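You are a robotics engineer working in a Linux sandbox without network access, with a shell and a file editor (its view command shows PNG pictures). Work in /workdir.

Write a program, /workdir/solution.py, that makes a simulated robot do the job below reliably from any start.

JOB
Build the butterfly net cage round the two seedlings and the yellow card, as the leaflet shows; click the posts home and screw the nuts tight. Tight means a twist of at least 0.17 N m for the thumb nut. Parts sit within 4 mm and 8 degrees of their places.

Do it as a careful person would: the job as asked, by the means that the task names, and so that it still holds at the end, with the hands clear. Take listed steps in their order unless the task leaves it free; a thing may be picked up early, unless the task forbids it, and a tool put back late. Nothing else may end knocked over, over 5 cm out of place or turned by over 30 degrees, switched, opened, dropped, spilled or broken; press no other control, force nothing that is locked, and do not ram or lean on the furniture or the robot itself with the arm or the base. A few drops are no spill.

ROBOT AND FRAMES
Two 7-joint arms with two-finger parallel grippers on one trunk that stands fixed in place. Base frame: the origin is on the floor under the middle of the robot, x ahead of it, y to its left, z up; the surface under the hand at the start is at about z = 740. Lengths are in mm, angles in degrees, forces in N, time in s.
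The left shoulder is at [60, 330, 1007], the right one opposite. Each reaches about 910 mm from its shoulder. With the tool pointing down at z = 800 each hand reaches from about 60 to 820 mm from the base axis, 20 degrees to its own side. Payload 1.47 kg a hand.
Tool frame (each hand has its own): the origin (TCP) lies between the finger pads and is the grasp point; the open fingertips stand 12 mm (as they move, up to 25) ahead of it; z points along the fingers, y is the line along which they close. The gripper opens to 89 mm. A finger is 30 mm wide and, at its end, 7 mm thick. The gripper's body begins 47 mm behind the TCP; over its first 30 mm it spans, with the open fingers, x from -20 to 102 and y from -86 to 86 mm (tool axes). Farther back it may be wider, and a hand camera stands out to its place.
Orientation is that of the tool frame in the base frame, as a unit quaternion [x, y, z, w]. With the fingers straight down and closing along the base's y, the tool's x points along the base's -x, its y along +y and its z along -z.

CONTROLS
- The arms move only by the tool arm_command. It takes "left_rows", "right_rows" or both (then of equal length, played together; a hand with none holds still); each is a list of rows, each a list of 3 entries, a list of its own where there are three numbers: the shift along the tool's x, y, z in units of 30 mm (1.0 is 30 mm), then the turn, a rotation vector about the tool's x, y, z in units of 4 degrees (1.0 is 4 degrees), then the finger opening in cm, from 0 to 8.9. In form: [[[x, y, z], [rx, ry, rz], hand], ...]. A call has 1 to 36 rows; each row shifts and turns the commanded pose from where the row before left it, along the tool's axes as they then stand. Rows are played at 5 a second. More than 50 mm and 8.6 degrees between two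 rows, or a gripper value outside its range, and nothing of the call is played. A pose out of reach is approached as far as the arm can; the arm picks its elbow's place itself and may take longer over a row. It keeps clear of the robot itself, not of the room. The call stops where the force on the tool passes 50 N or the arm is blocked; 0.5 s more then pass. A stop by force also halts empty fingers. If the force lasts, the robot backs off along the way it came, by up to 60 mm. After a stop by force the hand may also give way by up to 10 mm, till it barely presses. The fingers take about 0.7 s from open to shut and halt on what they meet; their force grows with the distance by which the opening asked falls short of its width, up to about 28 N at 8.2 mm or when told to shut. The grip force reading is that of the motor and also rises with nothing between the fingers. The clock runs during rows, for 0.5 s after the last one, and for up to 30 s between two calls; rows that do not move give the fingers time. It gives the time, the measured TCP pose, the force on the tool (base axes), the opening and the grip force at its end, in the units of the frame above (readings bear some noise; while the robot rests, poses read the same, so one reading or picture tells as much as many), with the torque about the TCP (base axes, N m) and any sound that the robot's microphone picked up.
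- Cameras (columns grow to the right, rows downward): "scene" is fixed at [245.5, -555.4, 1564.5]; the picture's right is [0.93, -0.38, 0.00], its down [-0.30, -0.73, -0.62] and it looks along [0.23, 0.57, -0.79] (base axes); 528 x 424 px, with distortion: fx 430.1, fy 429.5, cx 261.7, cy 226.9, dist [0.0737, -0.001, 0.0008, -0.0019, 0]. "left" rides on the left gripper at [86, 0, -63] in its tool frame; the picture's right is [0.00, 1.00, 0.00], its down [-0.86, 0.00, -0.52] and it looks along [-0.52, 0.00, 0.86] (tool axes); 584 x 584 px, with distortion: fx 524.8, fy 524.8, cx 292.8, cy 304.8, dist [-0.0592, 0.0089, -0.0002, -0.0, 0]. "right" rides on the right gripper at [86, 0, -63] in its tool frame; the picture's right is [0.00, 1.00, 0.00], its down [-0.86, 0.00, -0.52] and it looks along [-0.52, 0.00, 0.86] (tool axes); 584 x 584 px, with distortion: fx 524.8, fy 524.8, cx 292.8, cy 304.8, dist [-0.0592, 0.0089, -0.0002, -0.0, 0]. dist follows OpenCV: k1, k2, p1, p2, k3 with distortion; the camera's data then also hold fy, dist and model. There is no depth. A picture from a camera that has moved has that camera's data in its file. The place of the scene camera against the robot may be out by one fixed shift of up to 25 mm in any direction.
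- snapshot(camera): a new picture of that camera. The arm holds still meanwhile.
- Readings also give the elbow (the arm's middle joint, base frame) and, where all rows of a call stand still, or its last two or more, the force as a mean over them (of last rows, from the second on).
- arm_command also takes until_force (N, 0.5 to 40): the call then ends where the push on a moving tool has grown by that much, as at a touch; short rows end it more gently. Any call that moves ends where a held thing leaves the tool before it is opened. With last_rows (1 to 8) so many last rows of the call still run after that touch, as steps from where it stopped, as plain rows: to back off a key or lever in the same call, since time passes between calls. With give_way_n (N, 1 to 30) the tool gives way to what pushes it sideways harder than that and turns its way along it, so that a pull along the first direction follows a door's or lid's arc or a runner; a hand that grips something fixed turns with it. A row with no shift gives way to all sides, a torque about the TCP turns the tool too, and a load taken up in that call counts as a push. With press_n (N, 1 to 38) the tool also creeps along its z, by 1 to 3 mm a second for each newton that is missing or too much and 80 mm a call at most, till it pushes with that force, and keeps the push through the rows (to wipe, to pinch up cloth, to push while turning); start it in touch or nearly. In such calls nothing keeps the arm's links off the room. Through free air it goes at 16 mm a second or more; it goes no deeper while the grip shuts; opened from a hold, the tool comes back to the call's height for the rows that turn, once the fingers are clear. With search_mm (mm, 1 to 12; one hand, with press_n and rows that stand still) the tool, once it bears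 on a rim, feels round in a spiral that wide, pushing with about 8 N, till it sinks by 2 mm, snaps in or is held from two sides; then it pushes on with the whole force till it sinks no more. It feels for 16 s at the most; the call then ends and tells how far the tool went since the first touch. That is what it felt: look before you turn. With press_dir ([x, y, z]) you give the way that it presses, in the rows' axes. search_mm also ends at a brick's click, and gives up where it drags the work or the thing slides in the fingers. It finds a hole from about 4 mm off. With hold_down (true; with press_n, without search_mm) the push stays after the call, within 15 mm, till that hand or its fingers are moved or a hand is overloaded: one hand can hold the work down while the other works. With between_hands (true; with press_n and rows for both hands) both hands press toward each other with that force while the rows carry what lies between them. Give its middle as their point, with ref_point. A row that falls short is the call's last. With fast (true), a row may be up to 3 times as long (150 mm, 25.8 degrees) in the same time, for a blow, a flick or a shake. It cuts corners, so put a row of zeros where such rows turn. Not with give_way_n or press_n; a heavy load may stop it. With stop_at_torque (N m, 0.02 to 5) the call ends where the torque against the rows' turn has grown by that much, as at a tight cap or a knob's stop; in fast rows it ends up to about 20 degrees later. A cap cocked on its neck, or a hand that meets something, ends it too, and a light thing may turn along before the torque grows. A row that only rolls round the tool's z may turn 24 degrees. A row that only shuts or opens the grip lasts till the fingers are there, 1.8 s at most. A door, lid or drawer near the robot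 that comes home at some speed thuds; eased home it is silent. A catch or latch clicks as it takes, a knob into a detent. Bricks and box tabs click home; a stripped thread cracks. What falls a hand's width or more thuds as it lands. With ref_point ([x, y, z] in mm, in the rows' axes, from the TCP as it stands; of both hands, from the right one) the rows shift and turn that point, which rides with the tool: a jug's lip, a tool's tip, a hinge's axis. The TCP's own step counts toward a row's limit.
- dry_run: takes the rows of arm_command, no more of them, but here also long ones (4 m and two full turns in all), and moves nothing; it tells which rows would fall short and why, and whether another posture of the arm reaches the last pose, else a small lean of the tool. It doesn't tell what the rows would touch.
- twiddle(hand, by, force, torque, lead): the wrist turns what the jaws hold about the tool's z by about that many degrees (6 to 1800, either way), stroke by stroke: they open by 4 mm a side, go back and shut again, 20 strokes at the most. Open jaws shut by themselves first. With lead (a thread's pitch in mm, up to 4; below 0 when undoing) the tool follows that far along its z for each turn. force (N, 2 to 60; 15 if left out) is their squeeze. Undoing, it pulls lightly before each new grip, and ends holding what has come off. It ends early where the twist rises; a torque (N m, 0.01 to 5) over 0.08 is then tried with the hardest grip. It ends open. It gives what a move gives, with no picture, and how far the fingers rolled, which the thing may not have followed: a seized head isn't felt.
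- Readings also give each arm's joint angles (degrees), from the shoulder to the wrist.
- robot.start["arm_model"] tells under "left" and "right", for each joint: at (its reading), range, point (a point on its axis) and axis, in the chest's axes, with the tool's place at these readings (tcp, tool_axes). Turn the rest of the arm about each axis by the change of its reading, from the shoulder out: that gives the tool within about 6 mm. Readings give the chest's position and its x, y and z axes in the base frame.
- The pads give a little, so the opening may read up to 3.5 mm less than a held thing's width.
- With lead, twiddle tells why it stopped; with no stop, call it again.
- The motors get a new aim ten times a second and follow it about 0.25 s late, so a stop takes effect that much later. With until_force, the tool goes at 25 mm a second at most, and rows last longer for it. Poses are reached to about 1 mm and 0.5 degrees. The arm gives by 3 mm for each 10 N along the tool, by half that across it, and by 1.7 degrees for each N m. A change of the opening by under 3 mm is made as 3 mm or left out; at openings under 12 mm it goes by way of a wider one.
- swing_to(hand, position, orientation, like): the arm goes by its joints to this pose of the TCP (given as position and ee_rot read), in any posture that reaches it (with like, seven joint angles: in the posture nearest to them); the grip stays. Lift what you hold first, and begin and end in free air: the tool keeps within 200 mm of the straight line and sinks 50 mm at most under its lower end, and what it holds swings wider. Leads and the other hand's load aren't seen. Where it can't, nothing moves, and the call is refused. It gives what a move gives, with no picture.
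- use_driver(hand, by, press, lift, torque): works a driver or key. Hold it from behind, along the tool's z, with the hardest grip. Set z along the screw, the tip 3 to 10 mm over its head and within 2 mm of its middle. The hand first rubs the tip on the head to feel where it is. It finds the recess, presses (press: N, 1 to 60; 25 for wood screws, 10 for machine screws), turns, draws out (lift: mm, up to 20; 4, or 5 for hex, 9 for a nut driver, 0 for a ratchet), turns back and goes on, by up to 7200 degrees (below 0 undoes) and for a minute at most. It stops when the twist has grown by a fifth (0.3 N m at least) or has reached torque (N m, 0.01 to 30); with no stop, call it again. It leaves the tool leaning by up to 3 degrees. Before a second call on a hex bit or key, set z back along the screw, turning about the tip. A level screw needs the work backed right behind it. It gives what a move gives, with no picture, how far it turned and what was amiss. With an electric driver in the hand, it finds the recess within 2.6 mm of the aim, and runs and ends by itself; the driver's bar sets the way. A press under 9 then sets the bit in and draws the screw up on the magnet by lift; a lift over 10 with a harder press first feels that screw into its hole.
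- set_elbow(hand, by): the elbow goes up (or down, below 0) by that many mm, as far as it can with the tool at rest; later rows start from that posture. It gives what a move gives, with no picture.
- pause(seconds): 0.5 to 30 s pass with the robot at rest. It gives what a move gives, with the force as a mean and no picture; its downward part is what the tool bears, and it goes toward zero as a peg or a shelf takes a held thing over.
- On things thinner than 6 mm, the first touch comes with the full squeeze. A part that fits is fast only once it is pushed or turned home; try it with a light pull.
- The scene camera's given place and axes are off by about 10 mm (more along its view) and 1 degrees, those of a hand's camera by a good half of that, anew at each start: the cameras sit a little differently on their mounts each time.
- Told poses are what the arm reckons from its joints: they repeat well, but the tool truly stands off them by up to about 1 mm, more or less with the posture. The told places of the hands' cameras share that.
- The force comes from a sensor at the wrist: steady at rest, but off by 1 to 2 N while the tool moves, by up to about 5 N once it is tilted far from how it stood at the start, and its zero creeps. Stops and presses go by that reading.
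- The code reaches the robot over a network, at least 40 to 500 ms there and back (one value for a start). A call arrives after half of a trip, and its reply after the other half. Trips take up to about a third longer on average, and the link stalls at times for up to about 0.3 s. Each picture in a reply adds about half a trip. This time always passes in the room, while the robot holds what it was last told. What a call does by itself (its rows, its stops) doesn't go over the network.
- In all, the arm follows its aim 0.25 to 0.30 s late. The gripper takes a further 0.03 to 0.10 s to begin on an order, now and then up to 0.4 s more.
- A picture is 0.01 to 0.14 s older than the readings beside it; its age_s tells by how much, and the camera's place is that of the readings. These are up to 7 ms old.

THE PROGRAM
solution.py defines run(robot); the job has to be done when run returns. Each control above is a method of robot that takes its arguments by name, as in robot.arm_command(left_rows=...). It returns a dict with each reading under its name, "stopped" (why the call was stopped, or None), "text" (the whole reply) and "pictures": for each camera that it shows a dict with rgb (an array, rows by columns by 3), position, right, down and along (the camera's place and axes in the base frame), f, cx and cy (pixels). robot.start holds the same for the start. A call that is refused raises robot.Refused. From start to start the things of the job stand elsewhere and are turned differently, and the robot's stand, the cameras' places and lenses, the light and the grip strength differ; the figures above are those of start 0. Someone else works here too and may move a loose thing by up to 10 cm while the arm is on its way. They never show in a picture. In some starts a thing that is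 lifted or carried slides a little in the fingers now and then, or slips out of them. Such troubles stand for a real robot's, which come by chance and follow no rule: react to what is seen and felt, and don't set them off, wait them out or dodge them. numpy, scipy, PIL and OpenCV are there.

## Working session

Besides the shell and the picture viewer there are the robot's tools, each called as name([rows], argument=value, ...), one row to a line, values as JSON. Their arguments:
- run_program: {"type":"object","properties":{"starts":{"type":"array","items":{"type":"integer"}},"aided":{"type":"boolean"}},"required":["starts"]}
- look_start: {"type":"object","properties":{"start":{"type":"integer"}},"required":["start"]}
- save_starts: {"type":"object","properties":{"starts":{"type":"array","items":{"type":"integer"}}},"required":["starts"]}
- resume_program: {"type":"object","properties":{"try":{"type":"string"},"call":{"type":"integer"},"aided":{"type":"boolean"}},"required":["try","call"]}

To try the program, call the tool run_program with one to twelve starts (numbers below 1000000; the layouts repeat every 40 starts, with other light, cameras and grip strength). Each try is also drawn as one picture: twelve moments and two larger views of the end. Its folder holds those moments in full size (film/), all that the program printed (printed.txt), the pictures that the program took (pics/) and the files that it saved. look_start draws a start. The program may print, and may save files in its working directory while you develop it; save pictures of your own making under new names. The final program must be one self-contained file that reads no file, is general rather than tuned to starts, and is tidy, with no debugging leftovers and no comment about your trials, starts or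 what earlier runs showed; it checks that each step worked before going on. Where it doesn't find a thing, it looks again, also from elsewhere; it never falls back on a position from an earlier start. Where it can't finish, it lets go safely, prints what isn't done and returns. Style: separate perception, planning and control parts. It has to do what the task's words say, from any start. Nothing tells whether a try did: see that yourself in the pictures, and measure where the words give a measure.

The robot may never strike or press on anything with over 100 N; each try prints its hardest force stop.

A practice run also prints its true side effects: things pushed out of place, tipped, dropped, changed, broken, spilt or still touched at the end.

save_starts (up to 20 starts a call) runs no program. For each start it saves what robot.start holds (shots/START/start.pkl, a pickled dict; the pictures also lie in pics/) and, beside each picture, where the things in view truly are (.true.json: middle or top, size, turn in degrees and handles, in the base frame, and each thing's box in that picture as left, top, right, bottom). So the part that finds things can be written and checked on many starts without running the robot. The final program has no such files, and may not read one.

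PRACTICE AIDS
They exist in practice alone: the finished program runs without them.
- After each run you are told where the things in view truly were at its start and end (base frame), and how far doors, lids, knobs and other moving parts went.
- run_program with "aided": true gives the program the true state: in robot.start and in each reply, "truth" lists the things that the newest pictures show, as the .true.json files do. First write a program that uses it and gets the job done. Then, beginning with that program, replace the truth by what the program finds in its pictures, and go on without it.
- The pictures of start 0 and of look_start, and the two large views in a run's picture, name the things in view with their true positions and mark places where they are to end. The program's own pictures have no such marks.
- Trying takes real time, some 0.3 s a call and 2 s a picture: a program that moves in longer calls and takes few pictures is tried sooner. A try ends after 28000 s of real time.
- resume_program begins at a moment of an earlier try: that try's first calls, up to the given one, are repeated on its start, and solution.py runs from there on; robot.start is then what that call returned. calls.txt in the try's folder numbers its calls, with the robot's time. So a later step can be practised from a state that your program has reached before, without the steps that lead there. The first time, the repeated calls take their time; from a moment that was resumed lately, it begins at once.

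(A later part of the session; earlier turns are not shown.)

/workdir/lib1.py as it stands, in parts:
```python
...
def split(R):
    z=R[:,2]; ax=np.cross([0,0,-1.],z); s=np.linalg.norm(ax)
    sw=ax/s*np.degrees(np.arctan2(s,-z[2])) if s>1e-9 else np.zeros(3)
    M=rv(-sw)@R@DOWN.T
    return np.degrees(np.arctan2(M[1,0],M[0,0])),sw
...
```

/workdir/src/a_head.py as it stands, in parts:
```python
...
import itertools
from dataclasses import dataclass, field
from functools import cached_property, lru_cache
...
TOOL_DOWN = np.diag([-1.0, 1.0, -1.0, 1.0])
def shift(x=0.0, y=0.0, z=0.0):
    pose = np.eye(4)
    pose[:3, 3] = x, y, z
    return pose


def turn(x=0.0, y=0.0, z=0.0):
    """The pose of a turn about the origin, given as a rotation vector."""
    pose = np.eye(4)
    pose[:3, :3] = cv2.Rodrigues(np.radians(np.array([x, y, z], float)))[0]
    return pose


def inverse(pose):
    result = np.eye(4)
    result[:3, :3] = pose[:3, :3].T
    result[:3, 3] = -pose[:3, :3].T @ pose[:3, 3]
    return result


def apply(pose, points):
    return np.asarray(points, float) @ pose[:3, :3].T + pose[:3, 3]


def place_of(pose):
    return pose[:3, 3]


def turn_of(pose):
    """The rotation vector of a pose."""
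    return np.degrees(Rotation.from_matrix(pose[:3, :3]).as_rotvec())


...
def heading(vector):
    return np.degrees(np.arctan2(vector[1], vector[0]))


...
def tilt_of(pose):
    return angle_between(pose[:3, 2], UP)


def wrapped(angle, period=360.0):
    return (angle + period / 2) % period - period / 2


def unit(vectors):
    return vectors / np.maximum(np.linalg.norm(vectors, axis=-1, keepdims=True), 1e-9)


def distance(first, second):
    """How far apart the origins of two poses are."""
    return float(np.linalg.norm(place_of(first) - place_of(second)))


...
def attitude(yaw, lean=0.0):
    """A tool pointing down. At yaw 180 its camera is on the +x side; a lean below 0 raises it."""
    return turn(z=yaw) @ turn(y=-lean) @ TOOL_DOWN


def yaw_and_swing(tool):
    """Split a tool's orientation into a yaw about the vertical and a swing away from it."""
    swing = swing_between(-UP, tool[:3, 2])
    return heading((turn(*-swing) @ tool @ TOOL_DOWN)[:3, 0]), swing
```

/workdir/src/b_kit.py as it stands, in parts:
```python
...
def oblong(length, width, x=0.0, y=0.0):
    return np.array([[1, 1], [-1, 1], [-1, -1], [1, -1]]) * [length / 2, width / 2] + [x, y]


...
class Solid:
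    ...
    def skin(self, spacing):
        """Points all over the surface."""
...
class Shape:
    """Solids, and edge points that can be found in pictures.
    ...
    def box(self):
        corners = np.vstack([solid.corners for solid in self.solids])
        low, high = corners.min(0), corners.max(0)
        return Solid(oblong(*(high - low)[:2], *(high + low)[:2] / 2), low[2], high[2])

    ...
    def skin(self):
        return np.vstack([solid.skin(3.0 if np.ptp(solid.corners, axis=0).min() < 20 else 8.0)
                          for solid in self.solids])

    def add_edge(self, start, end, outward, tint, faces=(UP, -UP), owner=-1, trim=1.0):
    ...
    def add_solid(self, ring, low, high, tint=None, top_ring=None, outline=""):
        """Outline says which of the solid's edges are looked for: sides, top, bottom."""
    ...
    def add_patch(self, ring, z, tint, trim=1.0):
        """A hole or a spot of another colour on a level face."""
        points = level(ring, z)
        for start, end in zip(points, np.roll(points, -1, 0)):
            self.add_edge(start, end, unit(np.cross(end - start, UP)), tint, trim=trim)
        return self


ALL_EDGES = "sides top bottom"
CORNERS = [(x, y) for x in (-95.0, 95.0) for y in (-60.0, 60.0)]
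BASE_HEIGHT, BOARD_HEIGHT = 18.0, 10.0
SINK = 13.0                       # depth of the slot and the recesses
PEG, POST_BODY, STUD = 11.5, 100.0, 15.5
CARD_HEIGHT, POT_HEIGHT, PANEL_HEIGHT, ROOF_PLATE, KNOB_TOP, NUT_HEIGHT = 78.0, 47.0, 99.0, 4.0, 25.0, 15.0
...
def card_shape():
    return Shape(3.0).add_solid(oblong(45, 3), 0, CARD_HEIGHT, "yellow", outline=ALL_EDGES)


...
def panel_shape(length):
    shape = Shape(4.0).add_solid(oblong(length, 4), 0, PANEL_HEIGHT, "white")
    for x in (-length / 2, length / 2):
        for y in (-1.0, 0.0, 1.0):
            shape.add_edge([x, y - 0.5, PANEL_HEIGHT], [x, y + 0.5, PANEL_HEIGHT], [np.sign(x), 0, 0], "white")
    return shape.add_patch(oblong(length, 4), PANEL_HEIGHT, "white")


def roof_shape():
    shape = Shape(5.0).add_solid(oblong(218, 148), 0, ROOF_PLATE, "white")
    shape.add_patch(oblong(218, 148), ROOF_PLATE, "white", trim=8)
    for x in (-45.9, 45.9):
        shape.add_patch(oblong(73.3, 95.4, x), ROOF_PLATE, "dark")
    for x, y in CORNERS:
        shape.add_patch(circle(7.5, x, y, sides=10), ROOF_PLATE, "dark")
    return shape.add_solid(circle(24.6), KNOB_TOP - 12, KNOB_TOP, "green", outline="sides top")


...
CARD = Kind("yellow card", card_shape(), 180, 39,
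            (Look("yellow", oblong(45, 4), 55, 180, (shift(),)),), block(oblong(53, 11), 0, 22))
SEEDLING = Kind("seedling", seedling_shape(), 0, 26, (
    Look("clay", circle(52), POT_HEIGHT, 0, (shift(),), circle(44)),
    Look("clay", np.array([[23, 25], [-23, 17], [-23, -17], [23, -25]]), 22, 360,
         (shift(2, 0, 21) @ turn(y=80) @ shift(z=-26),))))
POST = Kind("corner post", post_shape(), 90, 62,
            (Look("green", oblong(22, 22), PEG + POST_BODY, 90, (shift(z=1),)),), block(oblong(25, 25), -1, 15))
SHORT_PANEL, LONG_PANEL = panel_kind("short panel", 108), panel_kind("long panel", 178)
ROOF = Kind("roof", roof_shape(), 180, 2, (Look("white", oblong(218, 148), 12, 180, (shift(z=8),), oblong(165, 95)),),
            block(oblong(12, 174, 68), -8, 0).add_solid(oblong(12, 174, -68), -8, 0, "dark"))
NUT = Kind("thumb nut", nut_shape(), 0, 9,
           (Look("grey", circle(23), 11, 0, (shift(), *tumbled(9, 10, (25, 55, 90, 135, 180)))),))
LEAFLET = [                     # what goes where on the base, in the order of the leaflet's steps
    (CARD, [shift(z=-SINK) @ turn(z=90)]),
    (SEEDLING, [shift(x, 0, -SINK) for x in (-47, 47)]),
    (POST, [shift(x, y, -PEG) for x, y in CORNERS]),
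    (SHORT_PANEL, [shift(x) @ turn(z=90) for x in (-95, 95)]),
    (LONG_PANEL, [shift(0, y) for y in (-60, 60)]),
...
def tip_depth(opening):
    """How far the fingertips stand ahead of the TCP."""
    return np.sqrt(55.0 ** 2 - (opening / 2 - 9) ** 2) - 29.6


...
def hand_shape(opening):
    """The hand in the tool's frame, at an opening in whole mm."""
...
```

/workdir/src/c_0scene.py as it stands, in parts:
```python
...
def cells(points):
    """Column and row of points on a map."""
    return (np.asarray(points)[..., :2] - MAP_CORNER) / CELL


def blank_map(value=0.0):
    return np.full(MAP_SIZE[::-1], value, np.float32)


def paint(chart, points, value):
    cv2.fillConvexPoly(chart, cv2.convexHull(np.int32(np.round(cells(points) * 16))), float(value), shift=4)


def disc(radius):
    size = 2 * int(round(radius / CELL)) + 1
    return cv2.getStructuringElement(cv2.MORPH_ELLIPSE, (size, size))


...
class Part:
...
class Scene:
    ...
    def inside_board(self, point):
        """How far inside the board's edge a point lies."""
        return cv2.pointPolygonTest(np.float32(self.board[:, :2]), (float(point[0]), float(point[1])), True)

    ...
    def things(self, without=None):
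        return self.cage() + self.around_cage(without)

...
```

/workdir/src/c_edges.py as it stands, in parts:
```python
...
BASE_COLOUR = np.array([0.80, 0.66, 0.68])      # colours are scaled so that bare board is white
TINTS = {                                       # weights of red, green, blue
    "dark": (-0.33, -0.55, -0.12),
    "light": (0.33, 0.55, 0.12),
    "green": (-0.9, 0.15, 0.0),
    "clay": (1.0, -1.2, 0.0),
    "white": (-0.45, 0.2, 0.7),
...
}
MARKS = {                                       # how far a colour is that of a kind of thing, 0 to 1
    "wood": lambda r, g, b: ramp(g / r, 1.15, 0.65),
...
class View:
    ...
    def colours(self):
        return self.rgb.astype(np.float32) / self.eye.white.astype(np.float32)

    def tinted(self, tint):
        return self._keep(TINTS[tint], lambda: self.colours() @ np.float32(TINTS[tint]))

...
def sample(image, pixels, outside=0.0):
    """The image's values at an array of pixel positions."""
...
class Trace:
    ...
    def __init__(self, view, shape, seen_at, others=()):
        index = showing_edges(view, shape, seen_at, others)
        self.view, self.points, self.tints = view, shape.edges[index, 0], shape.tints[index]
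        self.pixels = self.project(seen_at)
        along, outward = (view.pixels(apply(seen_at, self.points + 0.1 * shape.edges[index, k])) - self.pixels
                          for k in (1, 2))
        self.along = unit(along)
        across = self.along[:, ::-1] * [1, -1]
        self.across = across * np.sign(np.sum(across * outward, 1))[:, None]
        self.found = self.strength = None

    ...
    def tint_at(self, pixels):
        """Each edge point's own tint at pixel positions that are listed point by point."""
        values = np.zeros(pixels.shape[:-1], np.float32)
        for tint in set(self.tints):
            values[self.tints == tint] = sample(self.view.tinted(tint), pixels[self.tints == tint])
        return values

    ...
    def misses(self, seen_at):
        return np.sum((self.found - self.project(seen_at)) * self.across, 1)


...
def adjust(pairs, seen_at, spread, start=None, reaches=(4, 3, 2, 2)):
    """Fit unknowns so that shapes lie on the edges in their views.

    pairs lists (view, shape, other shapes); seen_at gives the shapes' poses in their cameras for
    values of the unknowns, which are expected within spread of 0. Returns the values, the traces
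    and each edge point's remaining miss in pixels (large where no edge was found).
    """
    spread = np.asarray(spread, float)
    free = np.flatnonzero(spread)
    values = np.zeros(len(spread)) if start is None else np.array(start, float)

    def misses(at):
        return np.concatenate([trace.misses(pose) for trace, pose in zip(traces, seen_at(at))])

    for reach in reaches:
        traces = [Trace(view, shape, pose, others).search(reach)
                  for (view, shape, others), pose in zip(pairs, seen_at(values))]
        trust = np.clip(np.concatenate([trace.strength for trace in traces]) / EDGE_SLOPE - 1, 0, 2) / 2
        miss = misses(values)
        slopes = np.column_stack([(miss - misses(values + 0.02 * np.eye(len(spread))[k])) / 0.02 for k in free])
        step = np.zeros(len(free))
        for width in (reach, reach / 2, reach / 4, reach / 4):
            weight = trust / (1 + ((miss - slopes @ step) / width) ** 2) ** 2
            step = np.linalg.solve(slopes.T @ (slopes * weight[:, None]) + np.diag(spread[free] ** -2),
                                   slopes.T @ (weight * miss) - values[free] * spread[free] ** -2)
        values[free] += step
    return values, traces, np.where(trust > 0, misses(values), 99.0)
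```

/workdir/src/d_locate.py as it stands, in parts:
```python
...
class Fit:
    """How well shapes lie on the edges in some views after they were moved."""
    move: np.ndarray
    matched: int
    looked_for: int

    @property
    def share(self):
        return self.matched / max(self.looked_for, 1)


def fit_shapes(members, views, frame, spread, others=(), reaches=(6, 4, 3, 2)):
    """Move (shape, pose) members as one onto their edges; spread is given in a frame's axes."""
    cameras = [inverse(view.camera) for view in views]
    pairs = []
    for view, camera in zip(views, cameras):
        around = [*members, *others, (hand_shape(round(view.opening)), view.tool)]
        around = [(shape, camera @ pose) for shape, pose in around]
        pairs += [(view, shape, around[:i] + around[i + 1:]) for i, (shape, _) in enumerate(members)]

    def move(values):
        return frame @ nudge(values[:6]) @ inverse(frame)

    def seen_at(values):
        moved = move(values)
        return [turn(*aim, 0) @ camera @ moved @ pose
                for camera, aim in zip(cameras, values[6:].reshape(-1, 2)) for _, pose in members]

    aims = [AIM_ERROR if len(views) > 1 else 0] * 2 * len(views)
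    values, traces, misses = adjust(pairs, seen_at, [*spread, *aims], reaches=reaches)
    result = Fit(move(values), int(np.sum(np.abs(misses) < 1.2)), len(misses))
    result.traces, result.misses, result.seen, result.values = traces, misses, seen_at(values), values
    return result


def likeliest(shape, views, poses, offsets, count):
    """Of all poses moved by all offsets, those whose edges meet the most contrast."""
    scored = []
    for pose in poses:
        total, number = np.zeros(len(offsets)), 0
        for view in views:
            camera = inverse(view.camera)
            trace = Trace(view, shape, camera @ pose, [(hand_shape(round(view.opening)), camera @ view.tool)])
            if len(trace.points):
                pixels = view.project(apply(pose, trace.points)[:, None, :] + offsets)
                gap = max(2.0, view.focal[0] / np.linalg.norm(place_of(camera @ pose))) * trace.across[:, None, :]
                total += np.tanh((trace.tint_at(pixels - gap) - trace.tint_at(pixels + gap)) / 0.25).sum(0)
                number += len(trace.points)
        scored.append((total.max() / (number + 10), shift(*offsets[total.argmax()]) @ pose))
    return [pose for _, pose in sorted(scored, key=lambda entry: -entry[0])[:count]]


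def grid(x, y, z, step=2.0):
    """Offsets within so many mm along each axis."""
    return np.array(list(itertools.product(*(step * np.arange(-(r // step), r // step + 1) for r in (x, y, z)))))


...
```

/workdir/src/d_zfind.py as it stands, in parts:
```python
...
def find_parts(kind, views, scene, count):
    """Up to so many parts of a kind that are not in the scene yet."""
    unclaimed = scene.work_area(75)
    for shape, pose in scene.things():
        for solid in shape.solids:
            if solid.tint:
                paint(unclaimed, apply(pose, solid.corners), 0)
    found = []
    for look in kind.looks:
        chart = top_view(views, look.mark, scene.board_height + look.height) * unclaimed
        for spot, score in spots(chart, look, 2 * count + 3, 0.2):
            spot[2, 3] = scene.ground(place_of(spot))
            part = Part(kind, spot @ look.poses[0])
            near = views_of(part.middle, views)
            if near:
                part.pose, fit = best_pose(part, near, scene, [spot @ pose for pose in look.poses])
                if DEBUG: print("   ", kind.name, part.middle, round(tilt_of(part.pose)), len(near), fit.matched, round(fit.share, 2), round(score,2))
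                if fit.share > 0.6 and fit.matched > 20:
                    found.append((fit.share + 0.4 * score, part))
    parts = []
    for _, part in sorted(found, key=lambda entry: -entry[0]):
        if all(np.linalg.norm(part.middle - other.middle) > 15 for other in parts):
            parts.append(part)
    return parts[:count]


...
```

View /workdir/v/m.png

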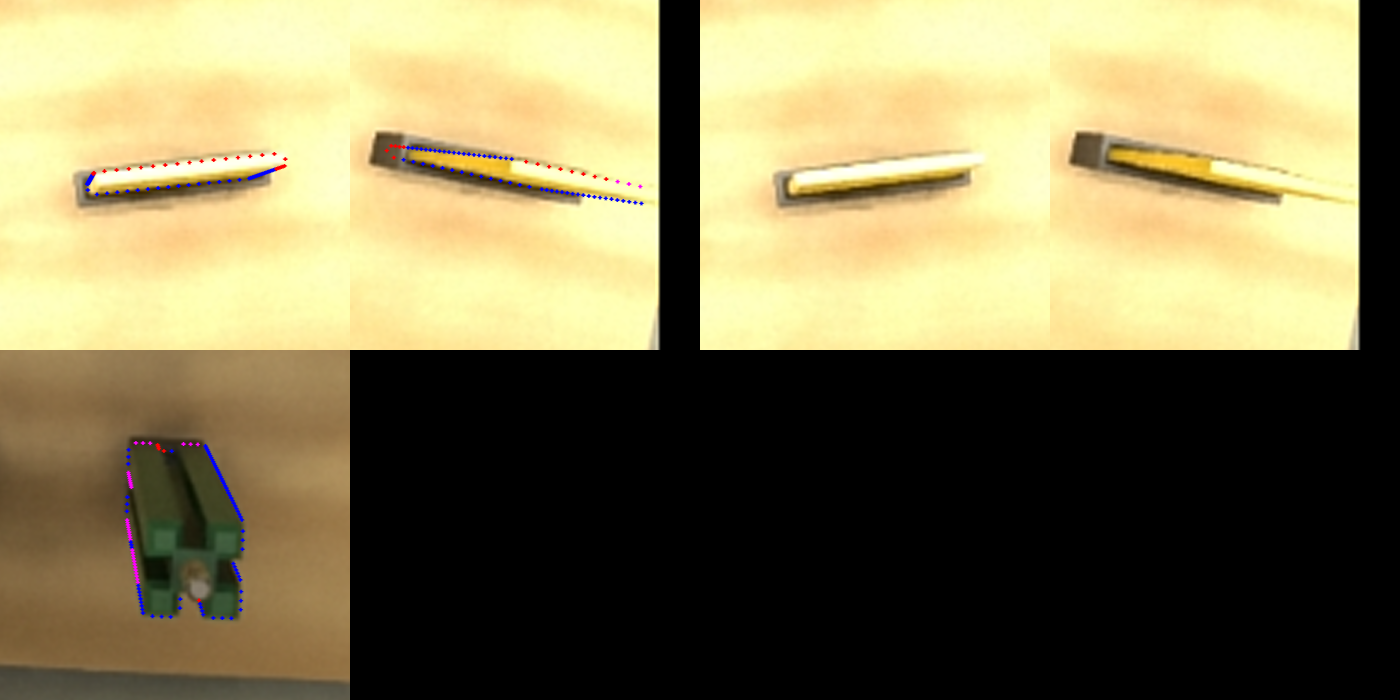

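```bash
cd /workdir; python3 - <<'E'
s=open('src/c_edges.py').read()
a=s.index('TINTS = {'); b=s.index('MARKS = {')
s=s[:a]+'''TINTS = {                                       # mixes of red, green and blue that bring out edges
    "dark": lambda r, g, b: -0.33 * r - 0.55 * g - 0.12 * b,
    "light": lambda r, g, b: 0.33 * r + 0.55 * g + 0.12 * b,
    "bright": lambda r, g, b: np.maximum(g, b),
    "green": lambda r, g, b: -0.9 * r + 0.15 * g,
    "clay": lambda r, g, b: r - 1.2 * g,
    "white": lambda r, g, b: -0.45 * r + 0.2 * g + 0.7 * b,
    "yellow": lambda r, g, b: -0.45 * r + 1.2 * g - 0.55 * b,
}
'''+s[b:]
s=s.replace('lambda: self.colours() @ np.float32(TINTS[tint]))','lambda: TINTS[tint](*cv2.split(self.colours())))')
s=s.replace('''        self.along = unit(along)
''','''        self.along = unit(along)
        self.weight = np.linalg.norm(along, axis=1) * apply(seen_at, self.points)[:, 2] / (0.1 * view.focal[0])
''')
s=s.replace('''        miss = misses(values)
''','''        trust *= np.concatenate([trace.weight for trace in traces])
        miss = misses(values)
''')
open('src/c_edges.py','w').write(s)
s=open('src/d_locate.py').read()
s=s.replace('''    matched: int
    looked_for: int''','''    matched: float
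    looked_for: float''')
s=s.replace('''    result = Fit(move(values), int(np.sum(np.abs(misses) < 1.2)), len(misses))
''','''    weights = np.concatenate([trace.weight for trace in traces])
    result = Fit(move(values), weights[np.abs(misses) < 1.2].sum(), weights.sum())
''')
s=s.replace('''                total += np.tanh((trace.tint_at(pixels - gap) - trace.tint_at(pixels + gap)) / 0.25).sum(0)
                number += len(trace.points)''','''                total += trace.weight @ np.tanh((trace.tint_at(pixels - gap) - trace.tint_at(pixels + gap)) / 0.25)
                number += trace.weight.sum()''')
open('src/d_locate.py','w').write(s)
s=open('src/b_kit.py').read()
s=s.replace('''    return Shape(3.0).add_solid(oblong(45, 3), 0, CARD_HEIGHT, "yellow", outline=ALL_EDGES)''','''    shape = Shape(3.0).add_solid(oblong(45, 3), 0, CARD_HEIGHT, "yellow", outline="sides bottom")
    return shape.add_strip(45, 3, CARD_HEIGHT, "bright")''')
a=s.index('    for x in (-length / 2, length / 2):'); b=s.index('def roof_shape')
s=s[:a]+'''    return shape.add_strip(length, 4, PANEL_HEIGHT, "white")


'''+s[b:]
s=s.replace('''

ALL_EDGES =''','''
    def add_strip(self, length, width, z, tint):
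        """The narrow top of a sheet; its short ends get points enough to count."""
        for x, y in itertools.product((-length / 2, length / 2), np.linspace(-0.25, 0.25, 4) * width):
            self.add_edge((x, y - 0.1, z), (x, y + 0.1, z), (np.sign(x), 0, 0), tint)
        return self.add_patch(oblong(length, width), z, tint)


ALL_EDGES =''')
s=s.replace('solid.skin(3.0 if np.ptp(solid.corners, axis=0).min() < 20 else 8.0)','solid.skin(3.0 if np.ptp(solid.corners, axis=0).max() < 50 else 7.0)')
open('src/b_kit.py','w').write(s)
s=open('src/d_zfind.py').read()
s=s.replace("len(near), fit.matched,","len(near), round(fit.matched),")
open('src/d_zfind.py','w').write(s)
E
mv src/d_zfind.py src/d_mfind.py
cat > src/e_plan.py <<'E'


# ======================================================================================
# Planning
# ======================================================================================

SHOULDERS = {"left": np.array([60.0, 330.0, 1007.3]), "right": np.array([60.0, -330.0, 1007.3])}
FULL_STRETCH = 643.0            # from shoulder to wrist, with a little to spare
WRIST_TURN = 112.0              # either way from the middle of its range
CLEARANCES = {9: 0.0, 5: 0.5, 2: 2.0}       # room beside the hand, and the cost of having no more
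NEAR, FAR = 8, 24               # room kept on the way, close to its ends and elsewhere


def stretch(side, tool):
    """How far the arm has to stretch for a pose of its tool."""
    span = place_of(tool) - 247 * tool[:3, 2] - SHOULDERS[side]
    along = span @ tool[:3, 2]
    return np.hypot(along, np.sqrt(max(span @ span - along ** 2, 0)) - 76)


def easy_yaw(side, point):
    """The tool's yaw at which the wrist is in the middle of its range."""
    return heading(point - SHOULDERS[side]) + 180


def winding(side, tool):
    return wrapped(yaw_and_swing(tool)[0] - easy_yaw(side, place_of(tool)))


def in_reach(side, tool):
    return stretch(side, tool) <= FULL_STRETCH and abs(winding(side, tool)) <= WRIST_TURN


class Heights:
    """How high things stand at each place. What is above them can go straight up and down."""

    def __init__(self, chart):
        self.charts = {margin: cv2.dilate(chart, disc(margin)) for margin in (*CLEARANCES, NEAR, FAR)}

    @classmethod
    def of(cls, scene, without=None):
        chart = blank_map(scene.board_height - BOARD_HEIGHT)
        solids = [apply(pose, solid.corners) for shape, pose in scene.things(without) for solid in shape.solids]
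        for corners in sorted([scene.board, *solids], key=lambda points: points[:, 2].max()):
            paint(chart, corners, corners[:, 2].max())
        unseen = int(cells(scene.board.max(0) + 35)[0])
        chart[:, unseen:] = scene.board_height + 250
        return cls(chart)

    def lack(self, points, margin):
        """How far points have to rise to be above everything within a margin of them."""
        columns, rows = np.clip(np.rint(cells(points)).astype(int), 0, np.array(MAP_SIZE) - 1).T
        return float(np.max(self.charts[margin][rows, columns] - points[:, 2]))


def blend(side, start, goal, count):
    """Poses along a straight line, with the wrist turning the way that its range allows."""
    ends = [[*place_of(pose), easy_yaw(side, place_of(pose)) + winding(side, pose), *yaw_and_swing(pose)[1]]
            for pose in (start, goal)]
    return [shift(*row[:3]) @ turn(*row[4:]) @ attitude(row[3]) for row in np.linspace(*ends, count + 1)]


def route(side, start, goal, outline, heights):
    """A way over everything for points on the tool: straight up, across and straight down."""
    swivel = abs(winding(side, goal) - winding(side, start)) + np.linalg.norm(turn_of(inverse(start) @ goal))
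    poses = blend(side, start, goal, int(max(distance(start, goal) / 25, swivel / 8)) + 1)
    for _ in range(3):
        needs = []
        for pose in poses:
            points = apply(pose, outline)
            away = min(np.abs(points - apply(end, outline))[:, :2].max() for end in (start, goal))
            lack = heights.lack(points, NEAR) + 10 if away < 40 else heights.lack(points, FAR) + 22
            needs.append(pose[2, 3] + lack)
        needs[0], needs[-1] = max(needs[0], start[2, 3]), max(needs[-1], goal[2, 3])
        levels = np.minimum(np.maximum.accumulate(needs), np.maximum.accumulate(needs[::-1])[::-1])
        for number, (pose, z) in enumerate(zip(poses, levels)):
            pose[2, 3] = z
            if 0 < number < len(poses) - 1:
                inward = unit(SHOULDERS[side][:2] - pose[:2, 3])
                pose[:2, 3] += inward * max(0, stretch(side, pose) - FULL_STRETCH) * 1.1
    return poses


def viewpoints(side, eye, target, away, heights, like=None):
    """Tool poses whose camera looks at a target from so far away; the nearest to like come first."""
    yaw = easy_yaw(side, target)
    like = attitude(yaw, -31) if like is None else like - shift(*place_of(like)) + np.eye(4)
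    attitudes = [like] + [attitude(yaw + by, lean) for by in range(-90, 91, 15) for lean in (0, -15, -31, -45, -60)]
    for pose in sorted(attitudes, key=lambda pose: np.linalg.norm(turn_of(inverse(like) @ pose))):
        tool = shift(*(target - apply(pose @ eye.mount, [0, 0, away]))) @ pose
        sight = np.linspace(place_of(tool @ eye.mount), target, 40)[:-8]
        if (in_reach(side, tool) and heights.lack(apply(tool, hand_shape(60).skin), NEAR) < -10
                and heights.lack(sight, 2) < 0):
            yield tool


@dataclass(frozen=True)
class Handling:
    width: float                # of the part between the pads
    squeeze: float              # the opening that is asked to hold it
    wide: float                 # the opening on the way in and out
    height: float               # of the gripped point on the part
    pads: tuple                 # which point of the pads comes there: x, and how far behind the tips
    leans: tuple                # of the tool, about the line along which it closes
    step: float                 # between the directions from which the part can be gripped
    entry: float                # how far over its seat it starts to go in
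    push: float                 # the force that sets it down
    offsets: tuple = (0,)       # of the gripped point along the part, towards the camera
    drop: float = 0.0           # how far over its seat it may be let go


SMALL_LEANS = (0, -8, -15, -22, -30, 8, 15, 22, 30)
ALL_LEANS = (*SMALL_LEANS, -38, -45, -52, -60, 38, 45, 52, 60)
HANDLING = {
    CARD: Handling(3, 0, 25, CARD_HEIGHT, ((0, 22),), SMALL_LEANS, 180, SINK, 4),
    SEEDLING: Handling(50, 46, 70, POT_HEIGHT - 2, ((0, 18), (0, 11)), ALL_LEANS, 15, SINK, 4),
    POST: Handling(22, 0, 42, PEG + POST_BODY, ((0, 42), (0, 28)), SMALL_LEANS, 90, PEG, 6),
    SHORT_PANEL: Handling(4, 0, 25, PANEL_HEIGHT, ((0, 16),), ALL_LEANS, 180, POST_BODY, 6, (0, -15, 15)),
    LONG_PANEL: Handling(4, 0, 25, PANEL_HEIGHT, ((0, 16),), ALL_LEANS, 180, POST_BODY, 6,
                         (18, 40, -20, -40, -58), drop=25),
    ROOF: Handling(25, 0, 45, KNOB_TOP, ((0, 13),), (0, -8, -15, -22, 8, 15), 15, STUD, 5),
    NUT: Handling(25, 0, 40, 9.5, ((0, 6.5), (7, 5), (-7, 5), (0, 4)), ALL_LEANS, 18, STUD - ROOF_PLATE, 4),
}


def grasp_styles(kind):
    """Ways to hold a part: a cost and the tool's pose in the part's frame, camera towards +x."""
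    how = HANDLING[kind]
    for lean, (i, (x, depth)), (j, offset) in itertools.product(how.leans, enumerate(how.pads), enumerate(how.offsets)):
        pad = shift(x, 0, tip_depth(how.width) - depth)
        yield (abs(lean) * (0.04 if lean > 0 else 0.03) + 0.3 * (i + j),
               shift(offset, 0, how.height) @ attitude(180, lean) @ inverse(pad))


def station(side, tool, heights, opening, load, drop=0.0):
    """The cost of working at a pose and how far above it the hand has to stay, or None."""
    if not in_reach(side, tool) or tool[2, 2] > -0.45:
        return None
    hand = apply(tool, hand_shape(opening).skin)
    lacks = {margin: max(0.0, heights.lack(hand, margin) + 1.5) for margin in CLEARANCES}
    options = [(CLEARANCES[margin] + 0.12 * lack, lack) for margin, lack in lacks.items() if lack <= drop]
    if not options:
        return None
    rise = max(heights.lack(hand, NEAR), heights.lack(apply(tool, load), NEAR)) + 10
    reach = stretch(side, shift(z=rise) @ tool)
    if reach > FULL_STRETCH:
        return None
    cost, lack = min(options)
    return cost + 0.04 * max(0, reach - 615) + 0.6 * (winding(side, tool) / WRIST_TURN) ** 2, lack


@dataclass
class Move:
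    """A way to take a part to a target."""
    cost: float
    side: str
    part: Part
    rock: np.ndarray            # the small tilt that the grip gives the part in its holder
    grasp: np.ndarray           # the tool's pose in the part's frame
    target: np.ndarray          # the part's pose on the base
    drop: float

    @property
    def pick(self):
        return self.part.pose @ self.rock @ self.grasp


def picks(side, part, style, heights):
    """The cost, rock and grasp of each direction from which a part can be taken in a style."""
    how = HANDLING[part.kind]
    rocks = (0, 3, -3) if part.kind is LONG_PANEL else (0,)
    load = apply(inverse(style), part.kind.shape.skin)
    for yaw in np.arange(0, 360, how.step if tilt_of(part.pose) < 8 else 180):
        for rock in rocks:
            grasp = turn(z=yaw) @ style
            result = station(side, part.pose @ turn(x=rock) @ grasp, heights, how.wide, load)
            if result:
                yield result[0] + 0.4 * abs(rock), turn(x=rock), grasp


def moves(scene, parts, target, drop):
    """All ways to take one of some parts to a target on the base, the best first."""
    found = []
    for part in parts:
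        kind, how = part.kind, HANDLING[part.kind]
        heights, stations = Heights.of(scene, part), {}
        for side, (number, (cost, style)) in itertools.product(SHOULDERS, enumerate(grasp_styles(kind))):
            for pick_cost, rock, grasp in picks(side, part, style, heights):
                for yaw in np.arange(0, 360, kind.period or how.step):
                    turned = target @ turn(z=yaw)
                    tool = scene.base @ turned @ grasp
                    key = side, number, round(heading((turned @ grasp)[:3, 1])) % 360
                    if key not in stations:
                        load = apply(inverse(grasp), kind.shape.skin)
                        stations[key] = station(side, tool, heights, how.wide, load, drop)
                    if stations[key]:
                        outward = unit(place_of(target)[:2]) @ (turned @ grasp)[:2, 0]
                        total = cost + pick_cost + stations[key][0] - 0.3 * outward
                        found.append(Move(total, side, part, rock, grasp, turned, stations[key][1]))
    return sorted(found, key=lambda move: move.cost)


def finished(scene):
    """The scene as it will be once the roof is on."""
    built = [(kind, seat) for kind, seats in LEAFLET if kind is not NUT for seat in seats]
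    return replace(scene, built=built, loose=[part for part in scene.loose if part.kind is NUT])


def can_be_picked(scene, part):
    heights = Heights.of(scene, part)
    return any(cost < 2 for side in SHOULDERS for _, style in grasp_styles(part.kind)
               for cost, _, _ in picks(side, part, style, heights))


def free_spots(scene, part):
    """Upright poses on the board with room all round, those that both arms reach best first."""
    taken = blank_map()
    for shape, pose in scene.things(part):
        paint(taken, apply(pose, shape.box.corners), 1)
    room = cv2.distanceTransform(np.uint8(taken == 0), cv2.DIST_L2, 3) * CELL
    spots = []
    for x, y, _ in grid(460, 460, 0, 20) + scene.board.mean(0):
        spot = shift(x, y, scene.board_height)
        if scene.inside_board((x, y)) > 32 and sample(room, cells((x, y))) > 45:
            reach = max(stretch(side, spot @ shift(z=30) @ TOOL_DOWN) for side in SHOULDERS)
            spots.append((max(reach, 560) - 2 * min(sample(room, cells((x, y))), 75), spot))
    return [spot for _, spot in sorted(spots, key=lambda entry: entry[0])]


def interim_moves(scene, part, is_good):
    """Ways to stand a part on a free spot for which is_good holds, a few for each spot."""
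    tried = []
    for spot in free_spots(scene, part):
        if len(tried) < 12 and all(distance(spot, other) > 45 for other in tried):
            tried.append(spot)
            found = moves(scene, [part], inverse(scene.base) @ spot, 11 if part.kind is NUT else 1)
            if found and is_good(Part(part.kind, spot)):
                yield from found[:200:20]


def stroke_plans(scene, seat):
    """Ways to turn a nut: the arm, the grasp at the start of a stroke and its angle; best first."""
    heights, how, found = Heights.of(scene), HANDLING[NUT], []
    heights = Heights.of(replace(scene, built=[entry for entry in scene.built if distance(entry[1], seat) > 15]))
    for side, (cost, style) in itertools.product(SHOULDERS, grasp_styles(NUT)):
        grasps = [turn(z=yaw) @ style for yaw in np.arange(0, -360, -how.step)]
        stations = [station(side, scene.base @ seat @ grasp, heights, how.wide, np.zeros((1, 3))) for grasp in grasps]
        for first, count in itertools.product(range(len(grasps)), (2, 4, 6, 8)):
            run = (stations * 2)[first:first + count + 1]
            if all(run):
                found.append((cost + max(entry[0] for entry in run) + 6 / count, side, grasps[first], count * how.step))
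    return [entry[1:] for entry in sorted(found, key=lambda entry: entry[0])]
E
sed -i 's/from dataclasses import dataclass, field/from dataclasses import dataclass, field, replace/' src/a_head.py
cat > t12.py <<'E'
# offline planning check on all 40 layouts with true poses
from pl import *
import json,time
def truth_scene(n):
    T={}
    for f in glob.glob('shots/%d/pics/*.true.json'%n)+glob.glob('shots/%d/*.true.json'%n):
        j=json.load(open(f)); j=j['things'] if isinstance(j,dict) else j
        for t in j: T[(t['name'],tuple(t['centre']))]=t
    return list(T.values())
for n in range(40):
    T=truth_scene(n); import collections; print(n,dict(collections.Counter(t['name'].split()[-1] for t in T)))
E
python3 t12.py | head -12; cat tab2.py | head -30
```

```text
0 {'card': 1, 'seedling': 2, 'panel': 4, 'roof': 1, 'post': 4, 'nut': 3, 'base': 1}
1 {'card': 1, 'seedling': 2, 'panel': 4, 'roof': 1, 'post': 4, 'nut': 4}
2 {'card': 1, 'seedling': 2, 'panel': 4, 'roof': 1, 'post': 4, 'nut': 4}
3 {'card': 1, 'seedling': 2, 'panel': 4, 'roof': 1, 'post': 4, 'nut': 4}
4 {'card': 1, 'seedling': 2, 'panel': 4, 'roof': 1, 'post': 4, 'nut': 4}
5 {'card': 1, 'seedling': 2, 'panel': 4, 'roof': 1, 'post': 4, 'nut': 4}
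6 {'card': 1, 'seedling': 2, 'panel': 4, 'roof': 1, 'post': 4, 'nut': 4}
7 {'card': 1, 'seedling': 2, 'panel': 4, 'roof': 1, 'post': 4, 'nut': 4}
8 {'card': 1, 'seedling': 2, 'panel': 4, 'roof': 1, 'post': 4, 'nut': 4}
9 {'card': 1, 'seedling': 2, 'panel': 4, 'roof': 1, 'post': 4, 'nut': 4}
10 {'card': 1, 'seedling': 2, 'panel': 4, 'roof': 1, 'post': 4, 'nut': 4}
11 {'card': 1, 'seedling': 1, 'panel': 4, 'roof': 1, 'post': 4, 'nut': 4, 'base': 1}
import json,pickle
import numpy as np
for s in range(40):
    th=json.load(open(f'shots/{s}/pics/000_scene.true.json'))['things']
    d={}
    for t in th: d.setdefault(t['name'],[]).append(t)
    c=np.array(d['yellow pest card'][0]['centre'])+[25,365,0]
    f=lambda l:' | '.join('%4d,%4d,%d%s'%(t['centre'][0]-c[0],t['centre'][1]-c[1],t['centre'][2],(' t%d'%t['tilt']) if t['tilt'] else '') for t in l)
    print(s,'base',c[:2],'B' if 'cage base' in d else '-','seed',f(d['cauliflower seedling']),' nuts',f(d.get('thumb nut',[])), [t['yaw'] for t in d['corner post']+d['long net panel']+d['net roof'] if t['yaw']!=-90], [ (t['centre'][0]-c[0],t['centre'][1]-c[1],t['yaw']) for t in d.get('cage base',[])])
```

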